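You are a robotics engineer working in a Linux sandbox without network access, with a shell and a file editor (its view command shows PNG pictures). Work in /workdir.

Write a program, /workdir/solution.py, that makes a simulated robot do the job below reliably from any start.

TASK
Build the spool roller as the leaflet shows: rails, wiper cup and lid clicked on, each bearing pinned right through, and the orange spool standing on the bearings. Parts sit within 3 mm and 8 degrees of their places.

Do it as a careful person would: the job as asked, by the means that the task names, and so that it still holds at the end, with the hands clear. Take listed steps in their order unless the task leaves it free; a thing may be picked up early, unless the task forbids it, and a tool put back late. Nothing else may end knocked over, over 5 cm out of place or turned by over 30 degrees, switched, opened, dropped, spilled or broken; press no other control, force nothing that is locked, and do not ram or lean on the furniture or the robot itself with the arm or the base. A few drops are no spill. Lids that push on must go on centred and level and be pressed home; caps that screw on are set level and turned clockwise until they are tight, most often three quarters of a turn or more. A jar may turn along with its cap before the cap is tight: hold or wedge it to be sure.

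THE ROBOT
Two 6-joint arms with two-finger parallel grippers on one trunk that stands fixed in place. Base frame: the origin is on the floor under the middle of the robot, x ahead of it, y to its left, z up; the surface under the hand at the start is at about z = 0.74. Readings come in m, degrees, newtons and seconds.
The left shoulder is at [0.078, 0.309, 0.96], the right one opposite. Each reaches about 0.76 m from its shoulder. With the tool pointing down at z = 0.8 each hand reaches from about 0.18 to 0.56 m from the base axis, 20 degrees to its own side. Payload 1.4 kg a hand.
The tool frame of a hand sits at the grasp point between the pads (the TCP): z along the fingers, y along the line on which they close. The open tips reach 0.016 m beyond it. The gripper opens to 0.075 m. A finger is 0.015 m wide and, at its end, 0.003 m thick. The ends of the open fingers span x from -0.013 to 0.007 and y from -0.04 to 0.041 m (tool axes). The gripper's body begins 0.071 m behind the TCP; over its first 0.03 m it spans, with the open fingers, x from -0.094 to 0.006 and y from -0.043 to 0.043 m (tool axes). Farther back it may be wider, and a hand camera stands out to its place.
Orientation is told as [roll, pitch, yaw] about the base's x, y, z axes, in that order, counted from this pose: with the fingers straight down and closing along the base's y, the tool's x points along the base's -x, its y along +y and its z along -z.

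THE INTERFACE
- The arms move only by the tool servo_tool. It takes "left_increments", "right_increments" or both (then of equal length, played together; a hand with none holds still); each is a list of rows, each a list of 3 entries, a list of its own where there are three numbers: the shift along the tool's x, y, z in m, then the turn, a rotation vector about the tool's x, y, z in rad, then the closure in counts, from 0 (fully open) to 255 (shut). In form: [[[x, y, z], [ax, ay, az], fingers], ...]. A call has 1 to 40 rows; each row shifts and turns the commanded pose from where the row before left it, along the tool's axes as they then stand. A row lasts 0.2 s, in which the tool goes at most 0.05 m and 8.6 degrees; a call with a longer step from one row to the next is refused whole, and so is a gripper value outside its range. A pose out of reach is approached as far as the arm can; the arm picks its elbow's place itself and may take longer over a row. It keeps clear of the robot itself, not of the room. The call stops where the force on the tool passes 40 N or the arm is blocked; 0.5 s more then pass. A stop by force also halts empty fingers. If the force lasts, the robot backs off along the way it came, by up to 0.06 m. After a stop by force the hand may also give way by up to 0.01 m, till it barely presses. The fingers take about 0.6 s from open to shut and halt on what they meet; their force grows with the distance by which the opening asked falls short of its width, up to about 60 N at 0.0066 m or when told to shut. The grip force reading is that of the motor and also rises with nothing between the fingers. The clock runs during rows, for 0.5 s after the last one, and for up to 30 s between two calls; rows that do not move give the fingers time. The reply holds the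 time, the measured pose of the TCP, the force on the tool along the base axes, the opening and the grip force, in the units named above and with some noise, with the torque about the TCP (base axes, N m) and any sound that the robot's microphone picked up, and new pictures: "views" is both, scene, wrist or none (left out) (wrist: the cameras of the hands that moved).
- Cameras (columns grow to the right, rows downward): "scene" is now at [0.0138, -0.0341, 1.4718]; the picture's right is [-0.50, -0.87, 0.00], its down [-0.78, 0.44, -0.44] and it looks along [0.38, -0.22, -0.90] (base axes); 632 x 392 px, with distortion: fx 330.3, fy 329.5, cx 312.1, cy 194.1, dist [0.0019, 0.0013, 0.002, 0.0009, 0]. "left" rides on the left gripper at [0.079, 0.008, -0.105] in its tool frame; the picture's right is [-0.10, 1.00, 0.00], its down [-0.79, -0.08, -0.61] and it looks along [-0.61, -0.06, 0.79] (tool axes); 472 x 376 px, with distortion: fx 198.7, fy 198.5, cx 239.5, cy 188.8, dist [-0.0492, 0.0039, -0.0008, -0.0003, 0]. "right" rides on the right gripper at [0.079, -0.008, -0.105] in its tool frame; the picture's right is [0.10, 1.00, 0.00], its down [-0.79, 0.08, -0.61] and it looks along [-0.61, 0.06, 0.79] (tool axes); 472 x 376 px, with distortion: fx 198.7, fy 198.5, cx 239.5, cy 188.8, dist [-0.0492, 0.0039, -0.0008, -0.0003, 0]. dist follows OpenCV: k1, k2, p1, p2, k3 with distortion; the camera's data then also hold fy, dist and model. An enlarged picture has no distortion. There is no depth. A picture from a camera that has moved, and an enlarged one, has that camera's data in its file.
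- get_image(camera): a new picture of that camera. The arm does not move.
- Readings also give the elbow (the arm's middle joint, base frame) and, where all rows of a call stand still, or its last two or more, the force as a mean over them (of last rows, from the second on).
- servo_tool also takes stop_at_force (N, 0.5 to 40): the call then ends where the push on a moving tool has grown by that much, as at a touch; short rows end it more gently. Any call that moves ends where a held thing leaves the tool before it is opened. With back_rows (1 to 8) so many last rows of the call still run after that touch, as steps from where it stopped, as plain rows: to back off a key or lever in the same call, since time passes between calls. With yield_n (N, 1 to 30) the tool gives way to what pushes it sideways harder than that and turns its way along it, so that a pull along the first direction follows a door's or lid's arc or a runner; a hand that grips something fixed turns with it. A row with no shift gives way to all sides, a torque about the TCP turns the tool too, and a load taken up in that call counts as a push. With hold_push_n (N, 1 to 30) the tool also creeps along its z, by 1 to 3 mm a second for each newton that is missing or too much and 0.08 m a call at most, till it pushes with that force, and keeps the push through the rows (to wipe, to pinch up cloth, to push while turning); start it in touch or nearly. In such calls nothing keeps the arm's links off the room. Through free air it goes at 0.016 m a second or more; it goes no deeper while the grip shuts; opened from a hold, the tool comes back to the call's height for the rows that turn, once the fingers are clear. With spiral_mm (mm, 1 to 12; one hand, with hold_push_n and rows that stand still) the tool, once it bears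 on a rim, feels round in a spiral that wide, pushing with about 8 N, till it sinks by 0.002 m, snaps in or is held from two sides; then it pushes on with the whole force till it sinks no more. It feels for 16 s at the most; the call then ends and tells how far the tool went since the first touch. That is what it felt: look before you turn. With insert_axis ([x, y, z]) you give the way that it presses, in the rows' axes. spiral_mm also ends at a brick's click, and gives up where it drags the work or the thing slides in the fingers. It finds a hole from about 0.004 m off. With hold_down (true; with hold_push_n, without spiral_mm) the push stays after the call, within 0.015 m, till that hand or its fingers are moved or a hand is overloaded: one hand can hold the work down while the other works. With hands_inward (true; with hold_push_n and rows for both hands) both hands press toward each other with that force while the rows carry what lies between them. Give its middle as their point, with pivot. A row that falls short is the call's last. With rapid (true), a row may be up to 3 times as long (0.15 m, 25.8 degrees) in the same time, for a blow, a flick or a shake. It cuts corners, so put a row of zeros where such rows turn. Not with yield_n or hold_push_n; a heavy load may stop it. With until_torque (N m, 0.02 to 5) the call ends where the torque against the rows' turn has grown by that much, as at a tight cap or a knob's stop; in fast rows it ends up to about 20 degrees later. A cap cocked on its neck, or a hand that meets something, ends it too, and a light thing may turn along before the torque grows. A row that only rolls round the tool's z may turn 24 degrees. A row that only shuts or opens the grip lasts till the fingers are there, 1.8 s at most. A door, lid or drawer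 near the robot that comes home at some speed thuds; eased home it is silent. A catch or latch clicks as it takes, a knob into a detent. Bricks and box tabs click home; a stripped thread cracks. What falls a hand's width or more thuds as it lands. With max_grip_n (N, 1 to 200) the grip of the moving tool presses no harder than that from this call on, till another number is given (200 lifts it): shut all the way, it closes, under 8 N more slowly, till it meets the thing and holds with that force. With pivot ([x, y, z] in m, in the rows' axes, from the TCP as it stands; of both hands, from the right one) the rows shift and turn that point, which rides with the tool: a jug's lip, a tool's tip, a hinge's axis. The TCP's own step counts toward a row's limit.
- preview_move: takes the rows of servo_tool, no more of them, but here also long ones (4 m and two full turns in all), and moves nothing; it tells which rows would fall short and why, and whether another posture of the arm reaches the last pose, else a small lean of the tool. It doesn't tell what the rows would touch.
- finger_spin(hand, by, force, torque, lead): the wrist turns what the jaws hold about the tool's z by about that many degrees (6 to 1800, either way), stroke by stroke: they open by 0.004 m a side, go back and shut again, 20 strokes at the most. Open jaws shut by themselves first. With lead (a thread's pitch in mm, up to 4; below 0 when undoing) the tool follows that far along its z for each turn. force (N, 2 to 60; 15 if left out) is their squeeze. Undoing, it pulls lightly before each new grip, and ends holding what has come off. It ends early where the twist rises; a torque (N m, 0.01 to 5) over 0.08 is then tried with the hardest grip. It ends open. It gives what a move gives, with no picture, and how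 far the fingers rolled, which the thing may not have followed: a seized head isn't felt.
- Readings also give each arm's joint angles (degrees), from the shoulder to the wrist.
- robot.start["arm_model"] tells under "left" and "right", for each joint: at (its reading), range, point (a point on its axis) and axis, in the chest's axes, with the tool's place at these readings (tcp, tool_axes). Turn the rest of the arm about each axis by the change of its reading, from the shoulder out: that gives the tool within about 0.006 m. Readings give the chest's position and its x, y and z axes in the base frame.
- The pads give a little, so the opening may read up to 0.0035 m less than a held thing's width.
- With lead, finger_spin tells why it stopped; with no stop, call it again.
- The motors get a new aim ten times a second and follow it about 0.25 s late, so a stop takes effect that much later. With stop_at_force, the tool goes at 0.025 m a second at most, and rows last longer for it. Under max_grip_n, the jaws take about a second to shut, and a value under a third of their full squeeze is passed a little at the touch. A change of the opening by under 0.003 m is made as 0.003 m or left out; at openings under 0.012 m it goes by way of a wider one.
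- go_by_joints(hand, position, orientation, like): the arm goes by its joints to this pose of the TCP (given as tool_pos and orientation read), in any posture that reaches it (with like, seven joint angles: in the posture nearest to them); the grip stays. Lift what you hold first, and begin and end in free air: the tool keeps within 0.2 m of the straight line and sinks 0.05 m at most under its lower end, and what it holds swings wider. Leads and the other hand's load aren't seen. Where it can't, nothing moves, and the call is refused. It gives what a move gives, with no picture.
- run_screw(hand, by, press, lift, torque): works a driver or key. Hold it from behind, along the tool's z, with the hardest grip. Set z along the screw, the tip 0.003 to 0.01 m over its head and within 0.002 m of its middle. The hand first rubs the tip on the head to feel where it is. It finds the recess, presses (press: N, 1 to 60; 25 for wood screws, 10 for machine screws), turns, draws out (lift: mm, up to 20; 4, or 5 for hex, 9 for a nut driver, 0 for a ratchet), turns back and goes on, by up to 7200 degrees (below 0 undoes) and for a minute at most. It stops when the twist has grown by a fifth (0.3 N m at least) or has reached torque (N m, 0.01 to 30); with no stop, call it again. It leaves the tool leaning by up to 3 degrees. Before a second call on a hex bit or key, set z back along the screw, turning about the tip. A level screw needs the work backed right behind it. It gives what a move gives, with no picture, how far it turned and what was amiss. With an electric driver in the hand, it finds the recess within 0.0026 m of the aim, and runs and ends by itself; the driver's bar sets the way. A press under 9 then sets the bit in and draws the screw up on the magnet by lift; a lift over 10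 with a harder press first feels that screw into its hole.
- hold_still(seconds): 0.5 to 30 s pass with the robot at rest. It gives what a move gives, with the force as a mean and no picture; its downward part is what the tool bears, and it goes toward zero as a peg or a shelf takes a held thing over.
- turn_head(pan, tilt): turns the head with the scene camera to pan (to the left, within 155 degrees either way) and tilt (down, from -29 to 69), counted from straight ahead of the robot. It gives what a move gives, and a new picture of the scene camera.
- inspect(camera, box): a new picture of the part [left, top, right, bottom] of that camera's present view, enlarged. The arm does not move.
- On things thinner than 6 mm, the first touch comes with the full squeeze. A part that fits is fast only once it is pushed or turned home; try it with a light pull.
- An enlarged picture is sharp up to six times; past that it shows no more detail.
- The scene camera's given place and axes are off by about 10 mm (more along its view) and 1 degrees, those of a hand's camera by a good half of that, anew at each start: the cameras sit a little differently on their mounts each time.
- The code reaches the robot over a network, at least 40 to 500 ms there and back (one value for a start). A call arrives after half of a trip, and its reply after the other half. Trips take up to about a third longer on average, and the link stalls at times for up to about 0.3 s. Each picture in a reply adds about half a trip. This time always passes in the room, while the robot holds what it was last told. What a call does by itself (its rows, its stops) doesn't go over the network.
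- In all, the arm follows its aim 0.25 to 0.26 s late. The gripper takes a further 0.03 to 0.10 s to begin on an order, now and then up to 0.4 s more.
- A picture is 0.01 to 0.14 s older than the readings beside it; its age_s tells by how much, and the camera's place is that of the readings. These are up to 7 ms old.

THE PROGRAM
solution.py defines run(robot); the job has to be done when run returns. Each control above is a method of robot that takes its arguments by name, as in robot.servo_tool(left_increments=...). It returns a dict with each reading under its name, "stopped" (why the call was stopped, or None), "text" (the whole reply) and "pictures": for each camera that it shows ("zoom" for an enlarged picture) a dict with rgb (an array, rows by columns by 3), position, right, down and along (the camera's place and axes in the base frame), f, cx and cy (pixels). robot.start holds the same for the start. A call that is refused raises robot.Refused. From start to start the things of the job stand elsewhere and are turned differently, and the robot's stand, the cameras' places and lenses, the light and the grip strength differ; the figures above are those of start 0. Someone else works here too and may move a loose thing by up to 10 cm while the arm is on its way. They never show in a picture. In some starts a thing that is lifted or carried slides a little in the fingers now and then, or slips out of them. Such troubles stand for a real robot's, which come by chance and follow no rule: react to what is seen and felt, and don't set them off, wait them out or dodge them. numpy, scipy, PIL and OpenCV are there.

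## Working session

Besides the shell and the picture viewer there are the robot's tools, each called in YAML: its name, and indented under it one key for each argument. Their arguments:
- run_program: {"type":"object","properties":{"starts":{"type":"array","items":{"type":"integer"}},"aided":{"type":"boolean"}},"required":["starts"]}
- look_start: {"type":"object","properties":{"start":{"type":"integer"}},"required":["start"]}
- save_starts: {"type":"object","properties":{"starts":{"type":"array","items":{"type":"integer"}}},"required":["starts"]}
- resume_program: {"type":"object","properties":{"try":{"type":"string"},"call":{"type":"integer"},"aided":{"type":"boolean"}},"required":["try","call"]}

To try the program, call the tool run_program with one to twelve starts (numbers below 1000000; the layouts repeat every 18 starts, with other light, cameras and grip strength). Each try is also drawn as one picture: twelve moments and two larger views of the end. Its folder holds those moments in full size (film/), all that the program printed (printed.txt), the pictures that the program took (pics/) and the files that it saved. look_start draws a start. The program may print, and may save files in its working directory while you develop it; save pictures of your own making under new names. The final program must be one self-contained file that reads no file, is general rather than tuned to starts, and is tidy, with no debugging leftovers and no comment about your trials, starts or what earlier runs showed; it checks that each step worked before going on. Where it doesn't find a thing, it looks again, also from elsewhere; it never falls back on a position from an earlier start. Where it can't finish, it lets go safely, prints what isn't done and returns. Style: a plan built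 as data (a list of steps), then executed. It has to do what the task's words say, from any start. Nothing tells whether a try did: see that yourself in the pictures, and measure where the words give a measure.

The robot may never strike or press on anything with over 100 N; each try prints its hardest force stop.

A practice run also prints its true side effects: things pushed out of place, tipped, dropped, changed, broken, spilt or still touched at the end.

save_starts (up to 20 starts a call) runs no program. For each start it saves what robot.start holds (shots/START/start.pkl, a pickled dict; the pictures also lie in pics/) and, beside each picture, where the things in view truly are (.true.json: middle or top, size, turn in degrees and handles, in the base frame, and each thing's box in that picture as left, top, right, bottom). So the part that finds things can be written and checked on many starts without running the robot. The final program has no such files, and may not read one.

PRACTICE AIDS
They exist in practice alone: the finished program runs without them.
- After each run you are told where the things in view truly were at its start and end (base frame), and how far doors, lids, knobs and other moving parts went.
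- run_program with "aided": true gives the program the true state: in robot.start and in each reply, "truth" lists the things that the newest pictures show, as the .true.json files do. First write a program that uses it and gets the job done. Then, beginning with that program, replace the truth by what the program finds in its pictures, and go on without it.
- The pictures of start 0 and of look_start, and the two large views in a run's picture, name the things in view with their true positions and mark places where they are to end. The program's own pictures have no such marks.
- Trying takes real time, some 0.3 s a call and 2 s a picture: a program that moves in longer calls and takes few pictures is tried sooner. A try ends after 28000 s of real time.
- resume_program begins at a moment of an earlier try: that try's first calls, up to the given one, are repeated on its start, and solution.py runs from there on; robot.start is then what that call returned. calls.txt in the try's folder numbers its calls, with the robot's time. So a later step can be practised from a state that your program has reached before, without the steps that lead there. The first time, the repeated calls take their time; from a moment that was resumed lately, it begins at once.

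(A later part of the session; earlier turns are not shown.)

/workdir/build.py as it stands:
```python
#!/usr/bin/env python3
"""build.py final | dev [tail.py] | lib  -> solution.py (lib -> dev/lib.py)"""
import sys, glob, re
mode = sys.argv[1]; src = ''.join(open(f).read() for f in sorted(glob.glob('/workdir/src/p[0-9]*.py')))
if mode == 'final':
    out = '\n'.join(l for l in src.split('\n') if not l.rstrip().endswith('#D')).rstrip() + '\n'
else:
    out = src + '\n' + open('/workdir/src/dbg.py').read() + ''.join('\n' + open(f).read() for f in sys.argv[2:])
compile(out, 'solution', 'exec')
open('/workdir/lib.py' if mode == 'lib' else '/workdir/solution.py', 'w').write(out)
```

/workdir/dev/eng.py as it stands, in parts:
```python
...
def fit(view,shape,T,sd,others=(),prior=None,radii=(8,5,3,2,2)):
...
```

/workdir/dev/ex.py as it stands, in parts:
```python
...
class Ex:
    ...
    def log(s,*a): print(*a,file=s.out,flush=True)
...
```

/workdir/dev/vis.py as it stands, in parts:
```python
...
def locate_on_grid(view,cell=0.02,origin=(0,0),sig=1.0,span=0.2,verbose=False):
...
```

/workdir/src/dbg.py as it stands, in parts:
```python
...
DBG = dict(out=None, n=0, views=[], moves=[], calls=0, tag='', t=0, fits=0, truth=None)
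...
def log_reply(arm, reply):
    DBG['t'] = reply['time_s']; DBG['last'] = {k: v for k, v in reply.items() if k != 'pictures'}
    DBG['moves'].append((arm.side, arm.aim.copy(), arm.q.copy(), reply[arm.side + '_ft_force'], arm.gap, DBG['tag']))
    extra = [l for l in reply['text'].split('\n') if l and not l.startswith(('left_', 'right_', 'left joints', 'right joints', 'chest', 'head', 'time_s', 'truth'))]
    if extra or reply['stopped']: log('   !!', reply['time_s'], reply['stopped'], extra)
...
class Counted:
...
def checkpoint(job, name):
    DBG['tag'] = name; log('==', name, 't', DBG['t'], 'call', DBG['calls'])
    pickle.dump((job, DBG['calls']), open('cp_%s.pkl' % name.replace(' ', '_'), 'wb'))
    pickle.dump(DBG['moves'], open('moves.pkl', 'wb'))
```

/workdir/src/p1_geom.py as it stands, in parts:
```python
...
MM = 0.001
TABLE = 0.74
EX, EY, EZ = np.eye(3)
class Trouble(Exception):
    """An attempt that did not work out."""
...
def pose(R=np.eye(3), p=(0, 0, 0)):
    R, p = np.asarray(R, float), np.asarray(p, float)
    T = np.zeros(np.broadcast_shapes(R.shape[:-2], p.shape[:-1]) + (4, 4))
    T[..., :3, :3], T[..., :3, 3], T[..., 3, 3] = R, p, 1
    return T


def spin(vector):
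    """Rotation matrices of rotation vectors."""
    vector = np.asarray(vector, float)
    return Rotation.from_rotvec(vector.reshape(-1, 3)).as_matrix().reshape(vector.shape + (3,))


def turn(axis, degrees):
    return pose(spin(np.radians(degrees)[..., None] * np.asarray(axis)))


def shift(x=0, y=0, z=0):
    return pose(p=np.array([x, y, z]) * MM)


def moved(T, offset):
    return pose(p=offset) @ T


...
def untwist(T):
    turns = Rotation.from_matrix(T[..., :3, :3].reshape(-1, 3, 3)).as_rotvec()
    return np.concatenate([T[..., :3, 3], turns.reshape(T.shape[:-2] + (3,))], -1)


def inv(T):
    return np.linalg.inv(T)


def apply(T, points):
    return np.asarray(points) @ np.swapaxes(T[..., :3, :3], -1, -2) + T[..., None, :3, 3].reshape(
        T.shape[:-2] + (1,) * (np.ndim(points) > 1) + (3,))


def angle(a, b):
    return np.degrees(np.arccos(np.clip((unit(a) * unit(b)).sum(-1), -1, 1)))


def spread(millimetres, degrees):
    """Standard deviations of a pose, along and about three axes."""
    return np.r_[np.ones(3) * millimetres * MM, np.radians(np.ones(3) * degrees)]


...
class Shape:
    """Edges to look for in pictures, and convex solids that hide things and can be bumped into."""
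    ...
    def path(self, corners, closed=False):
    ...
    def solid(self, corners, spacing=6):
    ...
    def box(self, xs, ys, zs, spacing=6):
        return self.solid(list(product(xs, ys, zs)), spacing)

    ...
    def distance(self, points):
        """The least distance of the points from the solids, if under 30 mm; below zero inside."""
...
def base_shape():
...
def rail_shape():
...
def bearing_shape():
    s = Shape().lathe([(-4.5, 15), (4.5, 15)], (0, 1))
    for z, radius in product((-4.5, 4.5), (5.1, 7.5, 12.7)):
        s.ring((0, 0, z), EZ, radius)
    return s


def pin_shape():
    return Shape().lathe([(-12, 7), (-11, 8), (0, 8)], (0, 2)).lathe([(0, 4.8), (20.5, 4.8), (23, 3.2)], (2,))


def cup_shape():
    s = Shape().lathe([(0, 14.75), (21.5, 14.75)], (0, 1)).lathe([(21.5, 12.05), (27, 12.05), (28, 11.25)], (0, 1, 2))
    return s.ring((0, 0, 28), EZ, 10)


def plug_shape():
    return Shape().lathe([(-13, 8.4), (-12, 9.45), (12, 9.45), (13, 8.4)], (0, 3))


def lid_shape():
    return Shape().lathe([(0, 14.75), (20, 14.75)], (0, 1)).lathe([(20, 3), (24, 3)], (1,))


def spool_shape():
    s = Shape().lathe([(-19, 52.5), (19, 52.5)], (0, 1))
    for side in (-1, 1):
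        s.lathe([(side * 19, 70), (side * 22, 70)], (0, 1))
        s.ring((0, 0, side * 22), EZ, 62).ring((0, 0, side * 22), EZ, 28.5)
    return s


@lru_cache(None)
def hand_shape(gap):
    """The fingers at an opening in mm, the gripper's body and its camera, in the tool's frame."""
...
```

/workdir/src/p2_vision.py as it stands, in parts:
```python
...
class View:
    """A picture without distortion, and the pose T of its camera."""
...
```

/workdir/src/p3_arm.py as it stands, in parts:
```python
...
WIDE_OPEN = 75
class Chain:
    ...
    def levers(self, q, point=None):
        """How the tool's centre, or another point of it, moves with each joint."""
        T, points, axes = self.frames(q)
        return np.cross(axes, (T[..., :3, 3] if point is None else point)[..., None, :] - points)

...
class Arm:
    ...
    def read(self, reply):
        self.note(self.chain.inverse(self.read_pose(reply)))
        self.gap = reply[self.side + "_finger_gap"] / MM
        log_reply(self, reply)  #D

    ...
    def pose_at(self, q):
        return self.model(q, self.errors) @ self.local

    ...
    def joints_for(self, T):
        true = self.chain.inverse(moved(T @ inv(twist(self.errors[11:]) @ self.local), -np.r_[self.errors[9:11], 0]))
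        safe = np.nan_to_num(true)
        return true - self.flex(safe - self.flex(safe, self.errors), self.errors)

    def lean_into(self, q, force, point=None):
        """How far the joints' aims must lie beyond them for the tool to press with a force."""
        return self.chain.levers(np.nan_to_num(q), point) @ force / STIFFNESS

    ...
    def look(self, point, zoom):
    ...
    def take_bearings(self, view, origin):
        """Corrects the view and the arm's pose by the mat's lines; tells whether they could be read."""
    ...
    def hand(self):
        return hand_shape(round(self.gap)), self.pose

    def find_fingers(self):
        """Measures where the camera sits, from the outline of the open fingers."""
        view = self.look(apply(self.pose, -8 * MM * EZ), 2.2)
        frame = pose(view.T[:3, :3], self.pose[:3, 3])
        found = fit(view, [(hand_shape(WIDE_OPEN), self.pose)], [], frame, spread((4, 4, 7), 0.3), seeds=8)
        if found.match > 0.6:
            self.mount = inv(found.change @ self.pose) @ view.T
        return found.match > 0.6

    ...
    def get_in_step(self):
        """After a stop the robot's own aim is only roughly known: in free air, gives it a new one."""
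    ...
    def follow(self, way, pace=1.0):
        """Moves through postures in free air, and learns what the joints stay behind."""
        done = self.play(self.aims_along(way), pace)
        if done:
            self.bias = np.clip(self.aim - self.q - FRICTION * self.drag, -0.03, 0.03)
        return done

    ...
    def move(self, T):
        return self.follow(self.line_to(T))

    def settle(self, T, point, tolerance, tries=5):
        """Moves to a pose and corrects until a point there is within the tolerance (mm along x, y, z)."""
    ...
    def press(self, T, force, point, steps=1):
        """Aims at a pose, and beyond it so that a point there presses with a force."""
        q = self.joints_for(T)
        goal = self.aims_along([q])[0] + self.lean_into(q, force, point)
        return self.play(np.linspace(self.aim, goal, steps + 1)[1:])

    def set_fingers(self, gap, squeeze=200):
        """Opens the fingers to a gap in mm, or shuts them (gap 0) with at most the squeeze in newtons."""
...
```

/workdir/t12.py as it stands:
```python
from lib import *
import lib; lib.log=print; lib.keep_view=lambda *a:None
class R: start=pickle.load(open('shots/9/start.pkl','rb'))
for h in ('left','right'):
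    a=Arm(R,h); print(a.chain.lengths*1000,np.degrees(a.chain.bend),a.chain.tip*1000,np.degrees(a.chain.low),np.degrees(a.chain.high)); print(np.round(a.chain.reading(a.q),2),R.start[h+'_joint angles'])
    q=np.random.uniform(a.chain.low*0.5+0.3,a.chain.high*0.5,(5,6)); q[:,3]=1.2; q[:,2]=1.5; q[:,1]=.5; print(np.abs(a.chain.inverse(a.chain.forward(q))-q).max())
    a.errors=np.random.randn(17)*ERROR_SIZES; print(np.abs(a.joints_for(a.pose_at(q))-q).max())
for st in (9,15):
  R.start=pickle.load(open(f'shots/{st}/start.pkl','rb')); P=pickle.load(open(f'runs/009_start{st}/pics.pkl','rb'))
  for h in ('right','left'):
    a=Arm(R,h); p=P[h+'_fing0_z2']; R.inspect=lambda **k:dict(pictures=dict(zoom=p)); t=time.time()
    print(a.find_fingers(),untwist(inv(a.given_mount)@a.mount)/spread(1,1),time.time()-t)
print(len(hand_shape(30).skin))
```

```bash
cd /workdir; python3 - <<'EOF'
s=open('src/p1_geom.py').read()
i=s.index('@lru_cache(None)\ndef hand_shape')
s=s[:i]+'''def on_both_fingers(gap, *corners):
    return [[(x, side * (y + gap / 2), z) for x, y, z in corners] for side in (-1, 1)]


def finger_outline(gap):
    """The edges of the fingers that the hand's camera sees, in the tool's frame."""
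    s = Shape()
    for line in (((6, -0.1, 15.2), (-7.3, -0.1, 15.2), (-44.9, 1.8, -28)), ((6, 3, 14.5), (6, 6.1, -3)),
                 ((6, 7.85, -12), (6, 15.4, -30)), ((6, 0.9, 15.5), (6, 2, 15.5))):
        for corners in on_both_fingers(gap, *line):
            s.path(corners)
    return s


@lru_cache(None)
def hand_shape(gap, with_camera=False):
    """The fingers at an opening in mm and the gripper's body, in the tool's frame."""
    s = Shape().box((-94, 12), (-52, 52), (-170, -68), 14)
    knee = ((6.5, 0, -10), (6.5, 7.5, -10), (-29.5, 0, -10), (-29.5, 4, -10))
    for corners in on_both_fingers(gap, (6.3, 0, 15.5), (6.3, 3, 15.5), (-7.3, 0, 15.5), (-7.3, 2.5, 15.5), *knee):
        s.solid(corners, 2.5)
    for corners in on_both_fingers(gap, *knee, (9, 0, -65), (9, 31, -65), (-78, 0, -65), (-78, 12, -65)):
        s.solid(corners, 7)
    return s.box((62, 116), (-32, 32), (-140, -84), 12) if with_camera else s


'''
open('src/p1_geom.py','w').write(s)
s=open('src/p3_arm.py').read().replace('[(hand_shape(WIDE_OPEN), self.pose)]','[(finger_outline(self.gap), self.pose)]'); open('src/p3_arm.py','w').write(s)
EOF
sed -i 's/a=Arm(R,h); p=P/a=Arm(R,h); a.gap=75.0; p=P/' t12.py; python3 build.py lib; python3 t12.py | tail -9
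```

```text
   fit match 0.88 n 293 surprise 2.6 [ 2.3   0.08 -0.58 -0.23  0.03 -0.39]
True [-2.25  0.43  0.59  0.23 -0.03  0.39] 0.1958751678466797
   fit match 0.82 n 276 surprise 5.2 [  3.23  -5.17 -10.99  -0.08  -0.03  -0.17]
True [-3.3   5.33 11.    0.08  0.03  0.17] 0.16440582275390625
   fit match 0.89 n 291 surprise 2.8 [ 5.12 -1.04 -1.67 -0.19  0.21  0.12]
True [-4.63  1.47  1.66  0.19 -0.21 -0.12] 0.1574697494506836
   fit match 0.89 n 305 surprise 4.6 [2.55 1.69 8.85 0.   0.02 0.47]
True [-2.5  -1.68 -8.85 -0.   -0.02 -0.47] 0.17957258224487305
1408
```

```bash
cd /workdir/src; cat > p4_parts.py <<'EOF'
# ---------------------------------------------------------------- parts, grips and seats

@dataclass
class Grip:
    hold: np.ndarray        # the part's pose in the tool's frame
    width: float            # mm
    cost: float = 0.0


def grip(anchor, closing, approach, pad, width, cost=0.0):
    """The grip that puts a point of the part (mm) between the pads at pad (the tool's x and z, mm)."""
    R = np.c_[np.cross(closing, approach), closing, approach]
    return Grip(shift(pad[0], 0, pad[1]) @ inv(pose(R, np.array(anchor) * MM)), width, cost)


def from_above(lean):
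    return spin(-np.radians(lean) * EY) @ -EZ


@dataclass
class Kind:
    name: str
    shape: Shape
    symmetries: np.ndarray
    grips: list
    squeeze: float = 200


ROUND = turn(EZ, np.arange(0, 360, 5))
ROUND_BOTH_WAYS = np.concatenate([ROUND, turn(EX, 180) @ ROUND])
LEANS = range(0, 50, 5)

BASE = Kind("base", base_shape(), np.eye(4)[None], [])
RAIL = Kind("rail", rail_shape(), turn(EZ, [0, 180]),
            [grip((0, 0, 22), EY, from_above(a), (-2, 4), 20.5) for a in LEANS])
BEARING = Kind("bearing", bearing_shape(), ROUND_BOTH_WAYS, [grip((0, 0, 0), EZ, EX, (1.5, 18), 9)])
PIN = Kind("pin", pin_shape(), ROUND,
           [grip((0, 0, -4), -EY, from_above(90 + a), (-7.5, 10), 16, abs(a - 25) / 30) for a in range(15, 40, 5)])
CUP = Kind("cup", cup_shape(), ROUND, [grip((0, 0, 13), EY, from_above(a), (0, 8), 29.5) for a in LEANS])
PLUG = Kind("plug", plug_shape(), ROUND, [grip((0, 0, 7), EY, from_above(a), (1, 11), 18.9) for a in LEANS], 12)
LID = Kind("lid", lid_shape(), ROUND, [grip((0, 0, 12), EY, from_above(a), (0, 8), 29.5) for a in LEANS])
SPOOL = Kind("spool", spool_shape(), ROUND_BOTH_WAYS, [grip((0, 0, 0), EZ, EX, (-3, 50), 44)])


@dataclass(eq=False)
class Part:
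    kind: Kind
    pose: np.ndarray
    fitted: bool = False

    @property
    def body(self):
        return self.kind.shape, self.pose

    @property
    def middle(self):
        return apply(self.pose, self.kind.shape.skin.mean(0))


@dataclass
class Seat:
    """Where a part belongs, in the base plate's frame, and how it gets there."""
    name: str
    kind: Kind
    pose: np.ndarray
    way_in: np.ndarray
    travel: float           # mm from the first touch to the seat
    push: float = 0         # newtons that it takes to click home
    let_go: float = 0       # mm short of the seat from where it may fall in


DECK = 11.7
AXLE = DECK + 27
SIDES = {"left": 1, "right": -1}
ENDS = {"far": 65, "near": -19}
ON_EDGE = turn(EX, 90)

PLAN = [
    *(Seat(f"{side} rail", RAIL, shift(23, 20.5 * y, DECK), -EZ, 9, push=28) for side, y in SIDES.items()),
    *(Seat(f"{end} {side} bearing", BEARING, shift(x, 20.5 * y, AXLE - 0.7) @ ON_EDGE, -EZ, 24.2, let_go=12)
      for (end, x), (side, y) in product(ENDS.items(), SIDES.items())),
    *(Seat(f"{end} {side} pin", PIN, shift(x, 30.75 * y, AXLE) @ turn(EX, 90 * y), -y * EY, 23, push=10)
      for (end, x), (side, y) in product(ENDS.items(), SIDES.items())),
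    Seat("wiper cup", CUP, shift(-71, 0, DECK), -EZ, 9, push=28),
    Seat("felt plug", PLUG, shift(-71, 0, DECK + 24), -EZ, 17, let_go=5),
    Seat("wiper lid", LID, shift(-71, 0, DECK + 21.5), -EZ, 16, push=28),
    Seat("spool", SPOOL, shift(23, 0, AXLE + 73.9) @ ON_EDGE, -EZ, 14),
]


EOF
cat > p6_reach.py <<'EOF'
# ---------------------------------------------------------------- choosing grips and ways

LOOK_BACK = 55      # mm that the hand stands back from a part to look at it
SLACK = 7           # mm between each open finger and the part


def clearance(points, bodies):
    """The least distance of points from the table and from the bodies."""
    least = points[:, 2].min() - TABLE
    for shape, T in bodies:
        least = min(least, shape.distance(apply(inv(T), points)))
    return least


def hand_is_clear(poses, gap, bodies):
    """Whether the hand keeps off everything; the farther from the fingertips, the wider the berth."""
    skin = hand_shape(round(gap), True).skin
    for zone, margin in ((skin[:, 2] >= -11 * MM, 1.0 * MM), (skin[:, 2] < -11 * MM, 3 * MM), (skin[:, 2] < -60 * MM, 7 * MM)):
        if clearance(apply(np.array(poses), skin[zone]).reshape(-1, 3), bodies) < margin:
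            return False
    return True


def awkwardness(arm, poses, offsets, force=np.zeros(3)):
    """The cost of tool poses for an arm that also has to reach them shifted by the offsets."""
    q = arm.joints_for(poses)
    room = np.min([arm.chain.room(arm.joints_for(moved(poses, d))) for d in offsets] + [arm.chain.room(q)], 0)
    room = np.minimum(room, arm.chain.room(q + arm.lean_into(q, force)) + 3)
    tilt = angle(poses[..., :3, 2], -EZ)
    wrist = np.nan_to_num(np.degrees(q[..., 4:]))
    cost = (tilt / 30) ** 2 + 3 * np.exp(-room.clip(0) / 5) + (wrist[..., 0] / 60) ** 2 + (wrist[..., 1] / 120) ** 2
    return np.where((room > 2.5) & (tilt < 62), cost, np.inf)


def cheapest(poses, costs, is_clear):
    for k in np.argsort(costs)[:24]:
        if np.isfinite(costs[k]) and is_clear(poses[k]):
            return costs[k], poses[k]
    return np.inf, None


def best_pick(arm, part, hold, width, bodies):
    """The cost and the tool's pose for taking a part in a given hold."""
    poses = part.pose @ part.kind.symmetries @ inv(hold)
    costs = awkwardness(arm, poses, [22 * MM * EZ, -LOOK_BACK * MM * poses[:, :3, 2]])
    return cheapest(poses, costs, lambda T: hand_is_clear(
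        [T @ shift(z=-d) for d in (0, 10, 25, LOOK_BACK)], width + 2 * SLACK, bodies))


def best_place(arm, seat, frame, hold, width, bodies):
    """The cost and the tool's pose for putting a held part on its seat."""
    way_in = frame[:3, :3] @ seat.way_in
    poses = frame @ seat.pose @ seat.kind.symmetries @ inv(hold)
    out = -way_in * (seat.travel + 8) * MM
    costs = awkwardness(arm, poses, [out, -25 * MM * poses[:, :3, 2]], way_in * seat.push)
    ends = -way_in * seat.let_go * MM
    return cheapest(poses, costs, lambda T: hand_is_clear(
        [moved(T, ends), moved(T, out), moved(T, ends) @ shift(z=-20)], width + 6, bodies))


def way_through_air(arm, goal, load, bodies):
    """Postures from where the arm is to the goal, as low as keeps the hand and its load clear."""
    skin = np.vstack([hand_shape(round(arm.gap), True).skin, *(apply(T, s.skin) for s, T in load)])
    ends = np.array([arm.q, arm.joints_for(goal)])
    if not arm.chain.room(ends[1]) > -1:
        raise Trouble("a place is out of the arm's reach")
    up = np.zeros((2, 6))
    up[:, 1:3] = EZ @ np.linalg.pinv(arm.chain.levers(ends)[:, 1:3], rcond=0.05)
    at_ends = [clearance(apply(T, skin), bodies) for T in arm.pose_at(ends)]
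    best, widest = None, -np.inf
    for rise in ((0, 0), (20, 20), (40, 40), (0, 60), (60, 0), (70, 70), (40, 120), (120, 40), (120, 120), (180, 180)):
        tops = np.clip(ends + up * np.array(rise)[:, None] * MM, arm.chain.low + 0.03, arm.chain.high - 0.03)
        corners = [ends[0], *tops, ends[1]]
        way = np.vstack([np.linspace(a, b, int(np.abs((b - a) * STIFFNESS ** 0.5).max() / 0.3) + 2)[1:]
                         for a, b in zip(corners, corners[1:]) if np.abs(b - a).max() > 1e-6] or ends[1:])
        poses = arm.pose_at(way)
        from_ends = np.linalg.norm(poses[:, None, :3, 3] - arm.pose_at(ends)[:, :3, 3], axis=2)
        wanted = np.minimum((at_ends + 0.15 * from_ends).min(1) - 1.5 * MM, 20 * MM)
        spare = np.inf
        for T, need in zip(poses, wanted):
            spare = min(spare, clearance(apply(T, skin), bodies) - need)
            if spare < widest:
                break
        if spare > widest:
            best, widest = way, spare
        if widest >= 0:
            break
    log("   way rise", rise, "spare %.1f" % (widest / MM), len(best))  #D
    return best


EOF
cat > ../dev/x1.py <<'EOF'
def rack_shapes(base):
    b=Shape().box((-113,113),(-15,15),(0,12)); p=Shape().box((-90,90),(-15,15),(0,5))
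    return [(b,base@shift(-1,150,0)),(p,base@shift(-7,220,0))]
class Job:
    def __init__(s,robot):
        s.robot=robot; s.arms={h:Arm(robot,h) for h in SIDES}; s.parts=[]; s.fixed=[]
    def bodies(s,*but): return [p.body for p in s.parts if p not in but]+s.fixed
    def travel(s,arm,T,part=None,hold=None):
        arm.get_in_step()
        arm.follow(way_through_air(arm,T,[(part.kind.shape,hold)] if part else [],s.bodies(part)))
    def park(s,arm): s.travel(arm,pose(p=(0.26,0.45*SIDES[arm.side],0.96))@FINGERS_DOWN)
    def survey(s):
        for a in s.arms.values(): s.park(a)
        r=s.robot.turn_head(pan=0,tilt=55)
        for t in r['truth']:
            c=np.array(t['centre']); n=t['name']; on=pose(p=(c[0],c[1],TABLE))
            if 'base' in n: s.base=Part(BASE,on,True); s.parts.append(s.base)
            if 'rail' in n: s.parts.append(Part(RAIL,on@turn(EZ,t['yaw']+90)))
            if 'bearing' in n: s.parts.append(Part(BEARING,pose(p=c)@ON_EDGE))
            if 'pin' in n: s.parts.append(Part(PIN,pose(p=c)@shift(0,5.5,0)@ON_EDGE))
            if 'cup' in n: s.parts.append(Part(CUP,on))
            if 'lid' in n: s.parts.append(Part(LID,on))
            if 'plug' in n: s.parts.append(Part(PLUG,pose(p=c)))
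            if 'spool' in n: s.parts.append(Part(SPOOL,pose(p=c)@ON_EDGE))
        s.fixed=rack_shapes(s.base.pose); s.origin=np.array([0.0,0.01])+BOLD0
        for a in s.arms.values():
            y=SIDES[a.side]; b=s.base.pose[:3,3]
            for k,(dx,dy,z,yaw,lean) in enumerate([(-0.05,0.12,0.17,-20,10),(-0.08,0.08,0.12,-70,0),(-0.02,0.06,0.10,10,25)]):
                s.travel(a,pose(p=b+(dx,y*dy,z))@turn(EZ,y*yaw)@turn(EY,-lean)@FINGERS_DOWN)
                if k==0: log('fingers',a.find_fingers(),untwist(inv(a.given_mount)@a.mount)/spread(1,1))
                v=a.look(apply(a.pose,0.12*EZ),1.3); a.take_bearings(v,s.origin)
                f=fit(v,[s.base.body],s.bodies(s.base)+[a.hand()],s.base.pose,spread((3,3,.2),(.05,.05,1)))
            s.park(a)
    def truth(s,name):
        return [(t['centre'],t['yaw'],t['tilt']) for t in (DBG['truth'] or []) if name in t['name']]
    def plan(s,seat):
        best=(np.inf,)
        for part in s.parts:
            if part.kind is seat.kind and not part.fitted:
                for arm,g in product(s.arms.values(),part.kind.grips):
                    c1,T1=best_pick(arm,part,g.hold,g.width,s.bodies(part))
                    if c1+g.cost<best[0]:
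                        c2,T2=best_place(arm,seat,s.base.pose,g.hold,g.width,s.bodies(part))
                        if c1+c2+g.cost<best[0]: best=(c1+c2+g.cost,part,arm,g,T1,T2)
        return best
    def pick(s,part,arm,g,T):
        for other in s.arms.values():
            if other is not arm: s.park(other)
        arm.set_fingers(g.width+2*SLACK)
        s.travel(arm,T@shift(z=-LOOK_BACK))
        v=arm.look(part.middle,1.3 if part.kind in (RAIL,SPOOL) else 1.8); arm.take_bearings(v,s.origin)
        f=fit(v,[part.body],s.bodies(part)+[arm.hand()],pose(p=part.middle),spread((3,3,.3),(.3,.3,3)))
        part.pose=f.change@part.pose; log('part at',part.pose[:3,3]*1000,s.truth(part.kind.name))
        c,T=best_pick(arm,part,g.hold,g.width,s.bodies(part))
        arm.settle(T@shift(z=-14),T[:3,3],1.5,2); arm.settle(T,T[:3,3],1.0,3)
        before=arm.pose; arm.set_fingers(0,part.kind.squeeze); log('gap',arm.gap,'moved',untwist(inv(before)@arm.pose)/spread(1,1))
        hold=g.hold@pose(p=(inv(g.hold)@inv(before)@T@g.hold)[:3,3]); hold[1,3]=g.hold[1,3]
        arm.move(moved(arm.pose,22*MM*EZ)); log('gap',arm.gap)
        return hold
    def in_hand(s,v,arm,part,hold):
        f=fit(v,[(part.kind.shape,arm.pose@hold)],[arm.hand()],arm.pose@shift(z=8),spread((1.5,.3,1.5),(.4,2.5,.4)))
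        return inv(arm.pose)@f.change@arm.pose@hold
    def hover(s,seat,part,arm,g,hold):
        c,T=best_place(arm,seat,s.base.pose,hold,g.width,s.bodies(part)); d=s.base.pose[:3,:3]@seat.way_in
        S=inv(s.base.pose)@T@hold
        s.travel(arm,moved(T,-d*(seat.travel+8)*MM+12*MM*EZ),part,hold)
        arm.settle(moved(T,-d*(seat.travel+5)*MM),T[:3,3],1.5,2)
        point=(s.base.pose@S)[:3,3]
        for it in range(2):
            v=arm.look(point-d*seat.travel*MM,1.5 if part.kind in (RAIL,SPOOL) else 2.5)
            hold=s.in_hand(v,arm,part,hold)
            built=[p.body for p in s.parts if p.fitted]
            f=fit(v,built,[arm.hand(),(part.kind.shape,arm.pose@hold)],pose(p=point),spread((1.2,1.2,.8),(.2,.2,.4)))
            arm.local=arm.local@inv(arm.pose)@inv(f.change)@arm.pose
            T=s.base.pose@S@inv(hold)
            log('  off',(apply(arm.pose@inv(T),point)-point)/MM, untwist(arm.pose@inv(T))[3:]*57.3)
            arm.settle(moved(T,-d*(seat.travel+2)*MM),point,0.6 if it else 1.0,4)
        return T,S,hold,d,point
    def report(s,arm,T,point,tag):
        r=DBG['last']; log(tag,'off',(apply(arm.pose@inv(T),point)-point)/MM,'rot',untwist(arm.pose@inv(T))[3:]*57.3,'F',r[arm.side+'_ft_force'],'gap %.1f'%arm.gap)
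    def fit_on(s,seat,forces):
        checkpoint(s,seat.name); t=time.time()
        c,part,arm,g,T1,T2=s.plan(seat); log('plan',arm.side,c,'tilts',angle(T1[:3,2],-EZ),angle(T2[:3,2],-EZ),'cpu',time.time()-t)
        hold=s.pick(part,arm,g,T1)
        T,S,hold,d,point=s.hover(seat,part,arm,g,hold)
        for back in np.arange(seat.travel-2,seat.let_go-1,-4):
            arm.press(moved(T,-d*back*MM),d*0.5,point); s.report(arm,T,point,'in %.0f'%back)
        for F in forces:
            arm.press(moved(T,-d*seat.let_go*MM),d*F,point,2); s.report(arm,T,point,'F %d'%F)
        arm.press(arm.pose,0*d,point,3); s.report(arm,T,point,'eased')
        arm.set_fingers(g.width+7); arm.move(arm.pose@shift(z=-30))
        part.pose=s.base.pose@S; part.fitted=True
        v=arm.look(point,1.5 if part.kind in (RAIL,SPOOL) else 2.5); rest=[p.body for p in s.parts if p.fitted and p is not part]
        f=fit(v,rest,[arm.hand(),part.body],pose(p=point),spread((1.2,1.2,.8),(.2,.2,.4))); v.T=inv(f.change)@v.T
        f=fit(v,[part.body],rest+[arm.hand()],pose(p=point),spread(1.5,2))
        log('truth',s.truth(part.kind.name),s.truth('base'))
BOLD0=np.zeros(2)
def load(robot,path):
    job,n=pickle.load(open(path,'rb')); DBG['calls']=n; job.robot=robot
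    for a in job.arms.values(): a.robot=robot
    for p in job.parts: p.kind=[k for k in (BASE,RAIL,BEARING,PIN,CUP,PLUG,LID,SPOOL) if k.name==p.kind.name][0]
    return job
EOF
cd ..; cat > t13.py <<'EOF'
exec(open('dev/dims.py').read())
P=pickle.load(open('runs/007_start14/pics.pkl','rb'))
for n in ('a0','b0','c0','f0'): print(locate_on_grid(View(P[n]),origin=(0,0.01))[2].round(1).tolist())
EOF
python3 t13.py
python3 - <<'EOF'
s=open('/workdir/src/p1_geom.py').read()
s=s.replace("    return s.box((62, 116), (-32, 32), (-140, -84), 12) if with_camera else s","    camera = [(x, y, z) for x, z in ((98, -89), (113, -110), (70, -145), (55, -122)) for y in (-26, 26)]\n    return s.solid(camera, 10) if with_camera else s")
open('/workdir/src/p1_geom.py','w').write(s)
EOF
```

```text
[[1.0, 0.5, 0.4000000059604645, 0.30000001192092896, 0.4000000059604645], [0.6000000238418579, 0.5, 1.0, 0.4000000059604645, 0.6000000238418579]]
[[1.0, 0.5, 0.5, 0.5, 0.6000000238418579], [0.5, 0.5, 1.0, 0.4000000059604645, 0.5]]
[[1.0, 0.6000000238418579, 0.6000000238418579, 0.5, 0.6000000238418579], [0.30000001192092896, 0.30000001192092896, 1.0, 0.4000000059604645, 0.6000000238418579]]
[[1.0, 0.6000000238418579, 0.5, 0.699999988079071, 0.699999988079071], [0.699999988079071, 0.6000000238418579, 1.0, 0.5, 0.6000000238418579]]
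```

```bash
cd /workdir; cat > dev/r.py <<'EOF'
BOLD0=np.array([0,0.04])
def run(robot):
    robot=Counted(robot); job=Job(robot); job.survey()
    for seat in PLAN[:3]:
        job.fit_on(seat,[3,6,10,15,20,25,30] if seat.push else [1.5])
    checkpoint(job,'end')
EOF
python3 build.py dev dev/x1.py dev/r.py
```

```text
(no output)
```

run_program:
  starts: [14]
  aided: true

```text
start 14: the program crashed; ended at 9 s after 5 calls; force stops 0; side effects: none; picture: runs/012_start14/film.png
truly, at the start (base frame, m): ball bearing middle [0.335, 0.19, 0.758], turned 0.0 degrees; white axle pin middle [0.353, 0.26, 0.759], turned 0.0 degrees; ball bearing middle [0.399, 0.19, 0.758], turned 0.0 degrees; white axle pin middle [0.401, 0.26, 0.759], turned 180.0 degrees; ball bearing middle [0.463, 0.19, 0.758], turned 0.0 degrees; white axle pin middle [0.449, 0.26, 0.759], turned 180.0 degrees; ball bearing middle [0.527, 0.19, 0.758], turned 0.0 degrees; white axle pin middle [0.497, 0.26, 0.759], turned 0.0 degrees; yellow felt plug middle [0.333, 0.131, 0.753], turned 61.0 degrees; orange filament spool middle [0.445, -0.2, 0.816], turned -85.0 degrees; blue rail middle [0.45, -0.033, 0.758], turned -84.0 degrees; blue rail middle [0.444, -0.102, 0.758], turned -99.0 degrees; green wiper cup middle [0.279, 0.158, 0.754], turned 68.0 degrees; green wiper lid middle [0.325, -0.082, 0.752], turned -90.0 degrees; blue whistle middle [0.357, 0.513, 0.748], turned -10.0 degrees; roller base middle [0.432, 0.04, 0.75], turned -90.0 degrees
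truly, at the end (base frame, m): ball bearing middle [0.335, 0.19, 0.758], turned 0.0 degrees; white axle pin middle [0.353, 0.26, 0.759], turned 0.0 degrees; ball bearing middle [0.399, 0.19, 0.758], turned 0.0 degrees; white axle pin middle [0.401, 0.26, 0.759], turned 180.0 degrees; ball bearing middle [0.463, 0.19, 0.758], turned 0.0 degrees; white axle pin middle [0.449, 0.26, 0.759], turned 180.0 degrees; ball bearing middle [0.527, 0.19, 0.758], turned 0.0 degrees; white axle pin middle [0.497, 0.26, 0.759], turned 0.0 degrees; yellow felt plug middle [0.333, 0.131, 0.753], turned 61.0 degrees; orange filament spool middle [0.445, -0.2, 0.816], turned -85.0 degrees; blue rail middle [0.45, -0.033, 0.758], turned -84.0 degrees; blue rail middle [0.444, -0.102, 0.758], turned -99.0 degrees; green wiper cup middle [0.279, 0.158, 0.754], turned 68.0 degrees; green wiper lid middle [0.325, -0.082, 0.752], turned -90.0 degrees; blue whistle middle [0.357, 0.513, 0.748], turned -10.0 degrees; yellow boat middle [0.467, 0.52, 0.75], turned 8.0 degrees
Traceback (most recent call last):
  File "solution.py", line 1133, in run
    robot=Counted(robot); job=Job(robot); job.survey()
                                          ~~~~~~~~~~^^
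  File "solution.py", line 1052, in survey
    s.fixed=rack_shapes(s.base.pose); s.origin=np.array([0.0,0.01])+BOLD0
                        ^^^^^^
AttributeError: 'Job' object has no attribute 'base'
```

```bash
cd /workdir; d=$(ls -d runs/*/ | tail -1); grep -v "bold\|settle" $d/log.txt | cut -c1-170 | head -120
```

```text
   way rise (0, 0) spare 181.7 19
   way rise (0, 0) spare 178.6 6
```

```bash
cd /workdir; ls runs/012_start14/pics; cat runs/012_start14/calls.txt | cut -c1-200; wc -l src/*
```

```text
000_left.json
000_left.png
000_right.json
000_right.png
000_scene.json
000_scene.png
006_scene.json
006_scene.png
1 0.8 s go_by_joints
2 5.2 s servo_tool
3 6.0 s go_by_joints
4 7.8 s servo_tool
5 9.0 s turn_head
   43 src/dbg.py
  272 src/p1_geom.py
  277 src/p2_vision.py
  252 src/p3_arm.py
   90 src/p4_parts.py
   91 src/p6_reach.py
 1025 total
```

View /workdir/runs/012_start14/pics/006_scene.png

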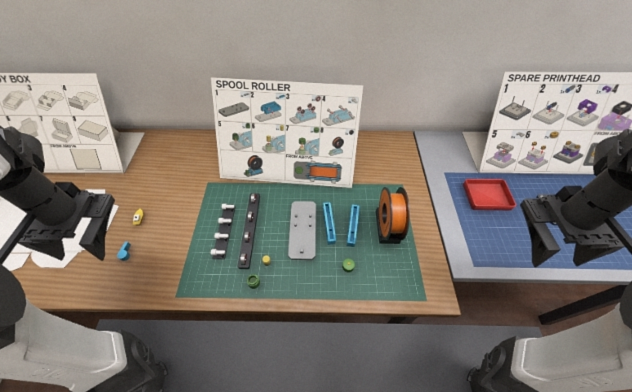

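```bash
cd /workdir; python3 - <<'EOF'
s=open('dev/x1.py').read()
s=s.replace("for t in r['truth']:","for t in {(t['name'],tuple(t['centre'])):t for t in r['truth']+s.robot.start['truth']}.values():")
open('dev/x1.py','w').write(s)
EOF
python3 build.py dev dev/x1.py dev/r.py
```

```text
(no output)
```

run_program:
  starts: [14]
  aided: true

```text
start 14: the program crashed; ended at 59 s after 22 calls; force stops 0; side effects: none; picture: runs/013_start14/film.png
truly, at the start (base frame, m): ball bearing middle [0.335, 0.19, 0.758], turned 0.0 degrees; white axle pin middle [0.353, 0.26, 0.759], turned 0.0 degrees; ball bearing middle [0.399, 0.19, 0.758], turned 0.0 degrees; white axle pin middle [0.401, 0.26, 0.759], turned 180.0 degrees; ball bearing middle [0.463, 0.19, 0.758], turned 0.0 degrees; white axle pin middle [0.449, 0.26, 0.759], turned 180.0 degrees; ball bearing middle [0.527, 0.19, 0.758], turned 0.0 degrees; white axle pin middle [0.497, 0.26, 0.759], turned 0.0 degrees; yellow felt plug middle [0.333, 0.131, 0.753], turned 61.0 degrees; orange filament spool middle [0.445, -0.2, 0.816], turned -85.0 degrees; blue rail middle [0.45, -0.033, 0.758], turned -84.0 degrees; blue rail middle [0.444, -0.102, 0.758], turned -99.0 degrees; green wiper cup middle [0.279, 0.158, 0.754], turned 68.0 degrees; green wiper lid middle [0.325, -0.082, 0.752], turned -90.0 degrees; blue whistle middle [0.357, 0.513, 0.748], turned -10.0 degrees; roller base middle [0.432, 0.04, 0.75], turned -90.0 degrees
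truly, at the end (base frame, m): ball bearing middle [0.335, 0.19, 0.758], turned 0.0 degrees; white axle pin middle [0.353, 0.26, 0.759], turned 0.0 degrees; ball bearing middle [0.399, 0.19, 0.758], turned 0.0 degrees; white axle pin middle [0.401, 0.26, 0.759], turned 180.0 degrees; ball bearing middle [0.463, 0.19, 0.758], turned 0.0 degrees; white axle pin middle [0.449, 0.26, 0.759], turned 180.0 degrees; ball bearing middle [0.527, 0.19, 0.758], turned 0.0 degrees; white axle pin middle [0.497, 0.26, 0.759], turned 0.0 degrees; yellow felt plug middle [0.333, 0.131, 0.753], turned 61.0 degrees; orange filament spool middle [0.445, -0.2, 0.816], turned -85.0 degrees; blue rail middle [0.45, -0.033, 0.758], turned -84.0 degrees; blue rail middle [0.444, -0.102, 0.758], turned -99.0 degrees; green wiper cup middle [0.279, 0.158, 0.754], turned 68.0 degrees; green wiper lid middle [0.325, -0.082, 0.752], turned -90.0 degrees; blue whistle middle [0.357, 0.513, 0.748], turned -10.0 degrees; yellow boat middle [0.467, 0.52, 0.75], turned 8.0 degrees
Traceback (most recent call last):
  File "solution.py", line 1135, in run
    job.fit_on(seat,[3,6,10,15,20,25,30] if seat.push else [1.5])
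    ~~~~~~~~~~^^^^^^^^^^^^^^^^^^^^^^^^^^^^^^^^^^^^^^^^^^^^^^^^^^^
  File "solution.py", line 1109, in fit_on
    checkpoint(s,seat.name); t=time.time()
    ~~~~~~~~~~^^^^^^^^^^^^^
  File "solution.py", line 1025, in checkpoint
    pickle.dump((job, DBG['calls']), open('cp_%s.pkl' % name.replace(' ', '_'), 'wb'))
    ~~~~~~~~~~~^^^^^^^^^^^^^^^^^^^^^^^^^^^^^^^^^^^^^^^^^^^^^^^^^^^^^^^^^^^^^^^^^^^^^^^
_pickle.PicklingError: Can't pickle <class '<run_path>.Job'>: import of module '<run_path>' failed
```

```bash
cd /workdir; d=$(ls -d runs/*/ | tail -1); grep -v "bold\|settle" $d/log.txt | cut -c1-170 | head -90
```

```text
   way rise (0, 0) spare 181.7 19
   way rise (0, 0) spare 178.6 6
   way rise (0, 0) spare 10.0 29
  view 1 left  t 15.5 call 7
   fit match 0.90 n 304 surprise 7.2 [-3.66  4.14 -9.93 -0.02  0.25  0.48]
fingers True [ 4.16 -4.14  9.95  0.02 -0.25 -0.48]
  view 2 left  t 15.5 call 8
   mat 210 inl 0.98 sd [0.11 0.1  0.06] d [-3.92  0.55 -0.61]
   learn left local [ 0.03 -0.    0.02 -0.01 -0.02 -0.  ]
   fit match 0.84 n 253 surprise 0.0 [ 0.23 -0.07 -0.   -0.    0.   -0.03]
   way rise (0, 0) spare 10.0 8
  view 3 left  t 18.8 call 10
   mat 165 inl 0.98 sd [0.1  0.09 0.06] d [ 1.93 -0.95  0.3 ]
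   learn left local [-0.14  0.33  0.13 -0.02  0.06 -0.05]
   fit match 0.80 n 227 surprise 0.0 [ 0.3   0.24 -0.01  0.   -0.    0.04]
   way rise (0, 0) spare 10.0 14
  view 4 left  t 22.9 call 12
   mat 160 inl 0.92 sd [0.06 0.08 0.08] d [-2.11 -1.   -0.76]
   learn left local [ 0.45 -0.32 -0.21  0.08  0.02  0.35]
   fit match 0.77 n 325 surprise 0.0 [ 0.3  -0.03 -0.02  0.   -0.   -0.04]
   way rise (0, 0) spare 10.0 33
   way rise (0, 0) spare 2.4 35
  view 5 right  t 38.6 call 15
   fit match 0.90 n 312 surprise 0.4 [-1.91  0.02 -1.2  -0.08  0.01 -0.1 ]
fingers True [ 1.93  0.15  1.2   0.08 -0.01  0.1 ]
  view 6 right  t 38.6 call 16
   mat 209 inl 0.96 sd [0.13 0.11 0.08] d [-1.28 -1.54 -0.26]
   learn right local [ 0.    0.   -0.    0.02 -0.   -0.01]
   fit match 0.86 n 235 surprise 0.0 [ 0.11  0.02  0.01  0.   -0.   -0.04]
   way rise (0, 0) spare 10.0 8
  view 7 right  t 41.8 call 18
   mat 188 inl 0.96 sd [0.1  0.1  0.06] d [ 2.49 -0.26  0.24]
   learn right local [ 0.07 -0.72  0.27  0.07  0.04  0.1 ]
   fit match 0.76 n 228 surprise 0.0 [ 0.45  0.02 -0.01 -0.   -0.    0.06]
   way rise (0, 0) spare 10.0 14
  view 8 right  t 45.9 call 20
   mat 170 inl 0.93 sd [0.06 0.08 0.06] d [-0.66  0.04 -0.5 ]
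   learn right local [ 0.18  0.05  0.09 -0.04  0.02 -0.4 ]
   fit match 0.84 n 328 surprise 0.0 [ 0.29  0.   -0.01  0.   -0.    0.03]
   way rise (70, 70) spare 10.0 56
== left rail t 59.4 call 22
```

```bash
cd /workdir; python3 - <<'EOF'
s=open('src/dbg.py').read()
s=s.replace("    pickle.dump((job, DBG['calls']), open('cp_%s.pkl' % name.replace(' ', '_'), 'wb'))\n","    with open('cp_%s.pkl' % name.replace(' ', '_'), 'wb') as f: Saver(f).dump((job, DBG['calls'], DBG['n']))\n")
s+='''def named():
    G = {k: v for k, v in globals().items() if isinstance(v, (Kind, Shape)) or (isinstance(v, type) and v.__module__ == __name__)}
    G.update({'seat ' + x.name: x for x in PLAN}); G.update({'shape ' + v.name: v.shape for v in list(G.values()) if isinstance(v, Kind)})
    return G
class Saver(pickle.Pickler):
    def __init__(s, f): super().__init__(f); s.ids = {id(v): k for k, v in named().items()}
    def persistent_id(s, o): return 'robot' if isinstance(o, Counted) else s.ids.get(id(o))
def load(robot, path):
    G = dict(named(), robot=robot)
    class Loader(pickle.Unpickler):
        def persistent_load(s, k): return G[k]
    job, DBG['calls'], DBG['n'] = Loader(open(path, 'rb')).load()
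    return job
'''
open('src/dbg.py','w').write(s)
s=open('dev/x1.py').read(); s=s[:s.index('def load(')]; open('dev/x1.py','w').write(s)
EOF
python3 build.py dev dev/x1.py dev/r.py; cat > t14.py <<'EOF'
import runpy,pickle,os
os.chdir('/tmp'); G=runpy.run_path('/workdir/solution.py')
class R: start=pickle.load(open('/workdir/shots/14/start.pkl','rb')); Refused=Exception
r=G['Counted'](R); j=G['Job'](r); j.parts=[G['Part'](G['RAIL'],G['pose']())]; G['checkpoint'](j,'a'); k=G['load'](r,'cp_a.pkl'); print(k.parts[0].kind is G['RAIL'])
EOF
python3 t14.py
```

```text
True
```

run_program:
  starts: [14]
  aided: true

```text
start 14: the program ran to its end; ended at 213 s after 129 calls; force stops 0; side effects: none; picture: runs/014_start14/film.png
truly, at the start (base frame, m): ball bearing middle [0.335, 0.19, 0.758], turned 0.0 degrees; white axle pin middle [0.353, 0.26, 0.759], turned 0.0 degrees; ball bearing middle [0.399, 0.19, 0.758], turned 0.0 degrees; white axle pin middle [0.401, 0.26, 0.759], turned 180.0 degrees; ball bearing middle [0.463, 0.19, 0.758], turned 0.0 degrees; white axle pin middle [0.449, 0.26, 0.759], turned 180.0 degrees; ball bearing middle [0.527, 0.19, 0.758], turned 0.0 degrees; white axle pin middle [0.497, 0.26, 0.759], turned 0.0 degrees; yellow felt plug middle [0.333, 0.131, 0.753], turned 61.0 degrees; orange filament spool middle [0.445, -0.2, 0.816], turned -85.0 degrees; blue rail middle [0.45, -0.033, 0.758], turned -84.0 degrees; blue rail middle [0.444, -0.102, 0.758], turned -99.0 degrees; green wiper cup middle [0.279, 0.158, 0.754], turned 68.0 degrees; green wiper lid middle [0.325, -0.082, 0.752], turned -90.0 degrees; blue whistle middle [0.357, 0.513, 0.748], turned -10.0 degrees; roller base middle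 [0.432, 0.04, 0.75], turned -90.0 degrees
truly, at the end (base frame, m): ball bearing middle [0.335, 0.19, 0.758], turned 0.0 degrees; white axle pin middle [0.353, 0.26, 0.759], turned 0.0 degrees; ball bearing middle [0.497, 0.06, 0.778], turned 0.0 degrees; white axle pin middle [0.401, 0.26, 0.759], turned 180.0 degrees; ball bearing middle [0.463, 0.19, 0.758], turned 0.0 degrees; white axle pin middle [0.449, 0.26, 0.759], turned 180.0 degrees; ball bearing middle [0.527, 0.19, 0.758], turned 0.0 degrees; white axle pin middle [0.497, 0.26, 0.759], turned 0.0 degrees; yellow felt plug middle [0.333, 0.131, 0.753], turned 61.0 degrees; orange filament spool middle [0.445, -0.2, 0.816], turned -85.0 degrees; blue rail middle [0.455, 0.06, 0.77], turned -90.0 degrees; blue rail middle [0.455, 0.019, 0.77], turned -90.0 degrees; green wiper cup middle [0.279, 0.158, 0.754], turned 68.0 degrees; green wiper lid middle [0.325, -0.082, 0.752], turned -90.0 degrees; roller base middle [0.432, 0.04, 0.75], turned -90.0 degrees; leaflet middle [0.693, 0.094, 0.873], turned -95.0 degrees
```

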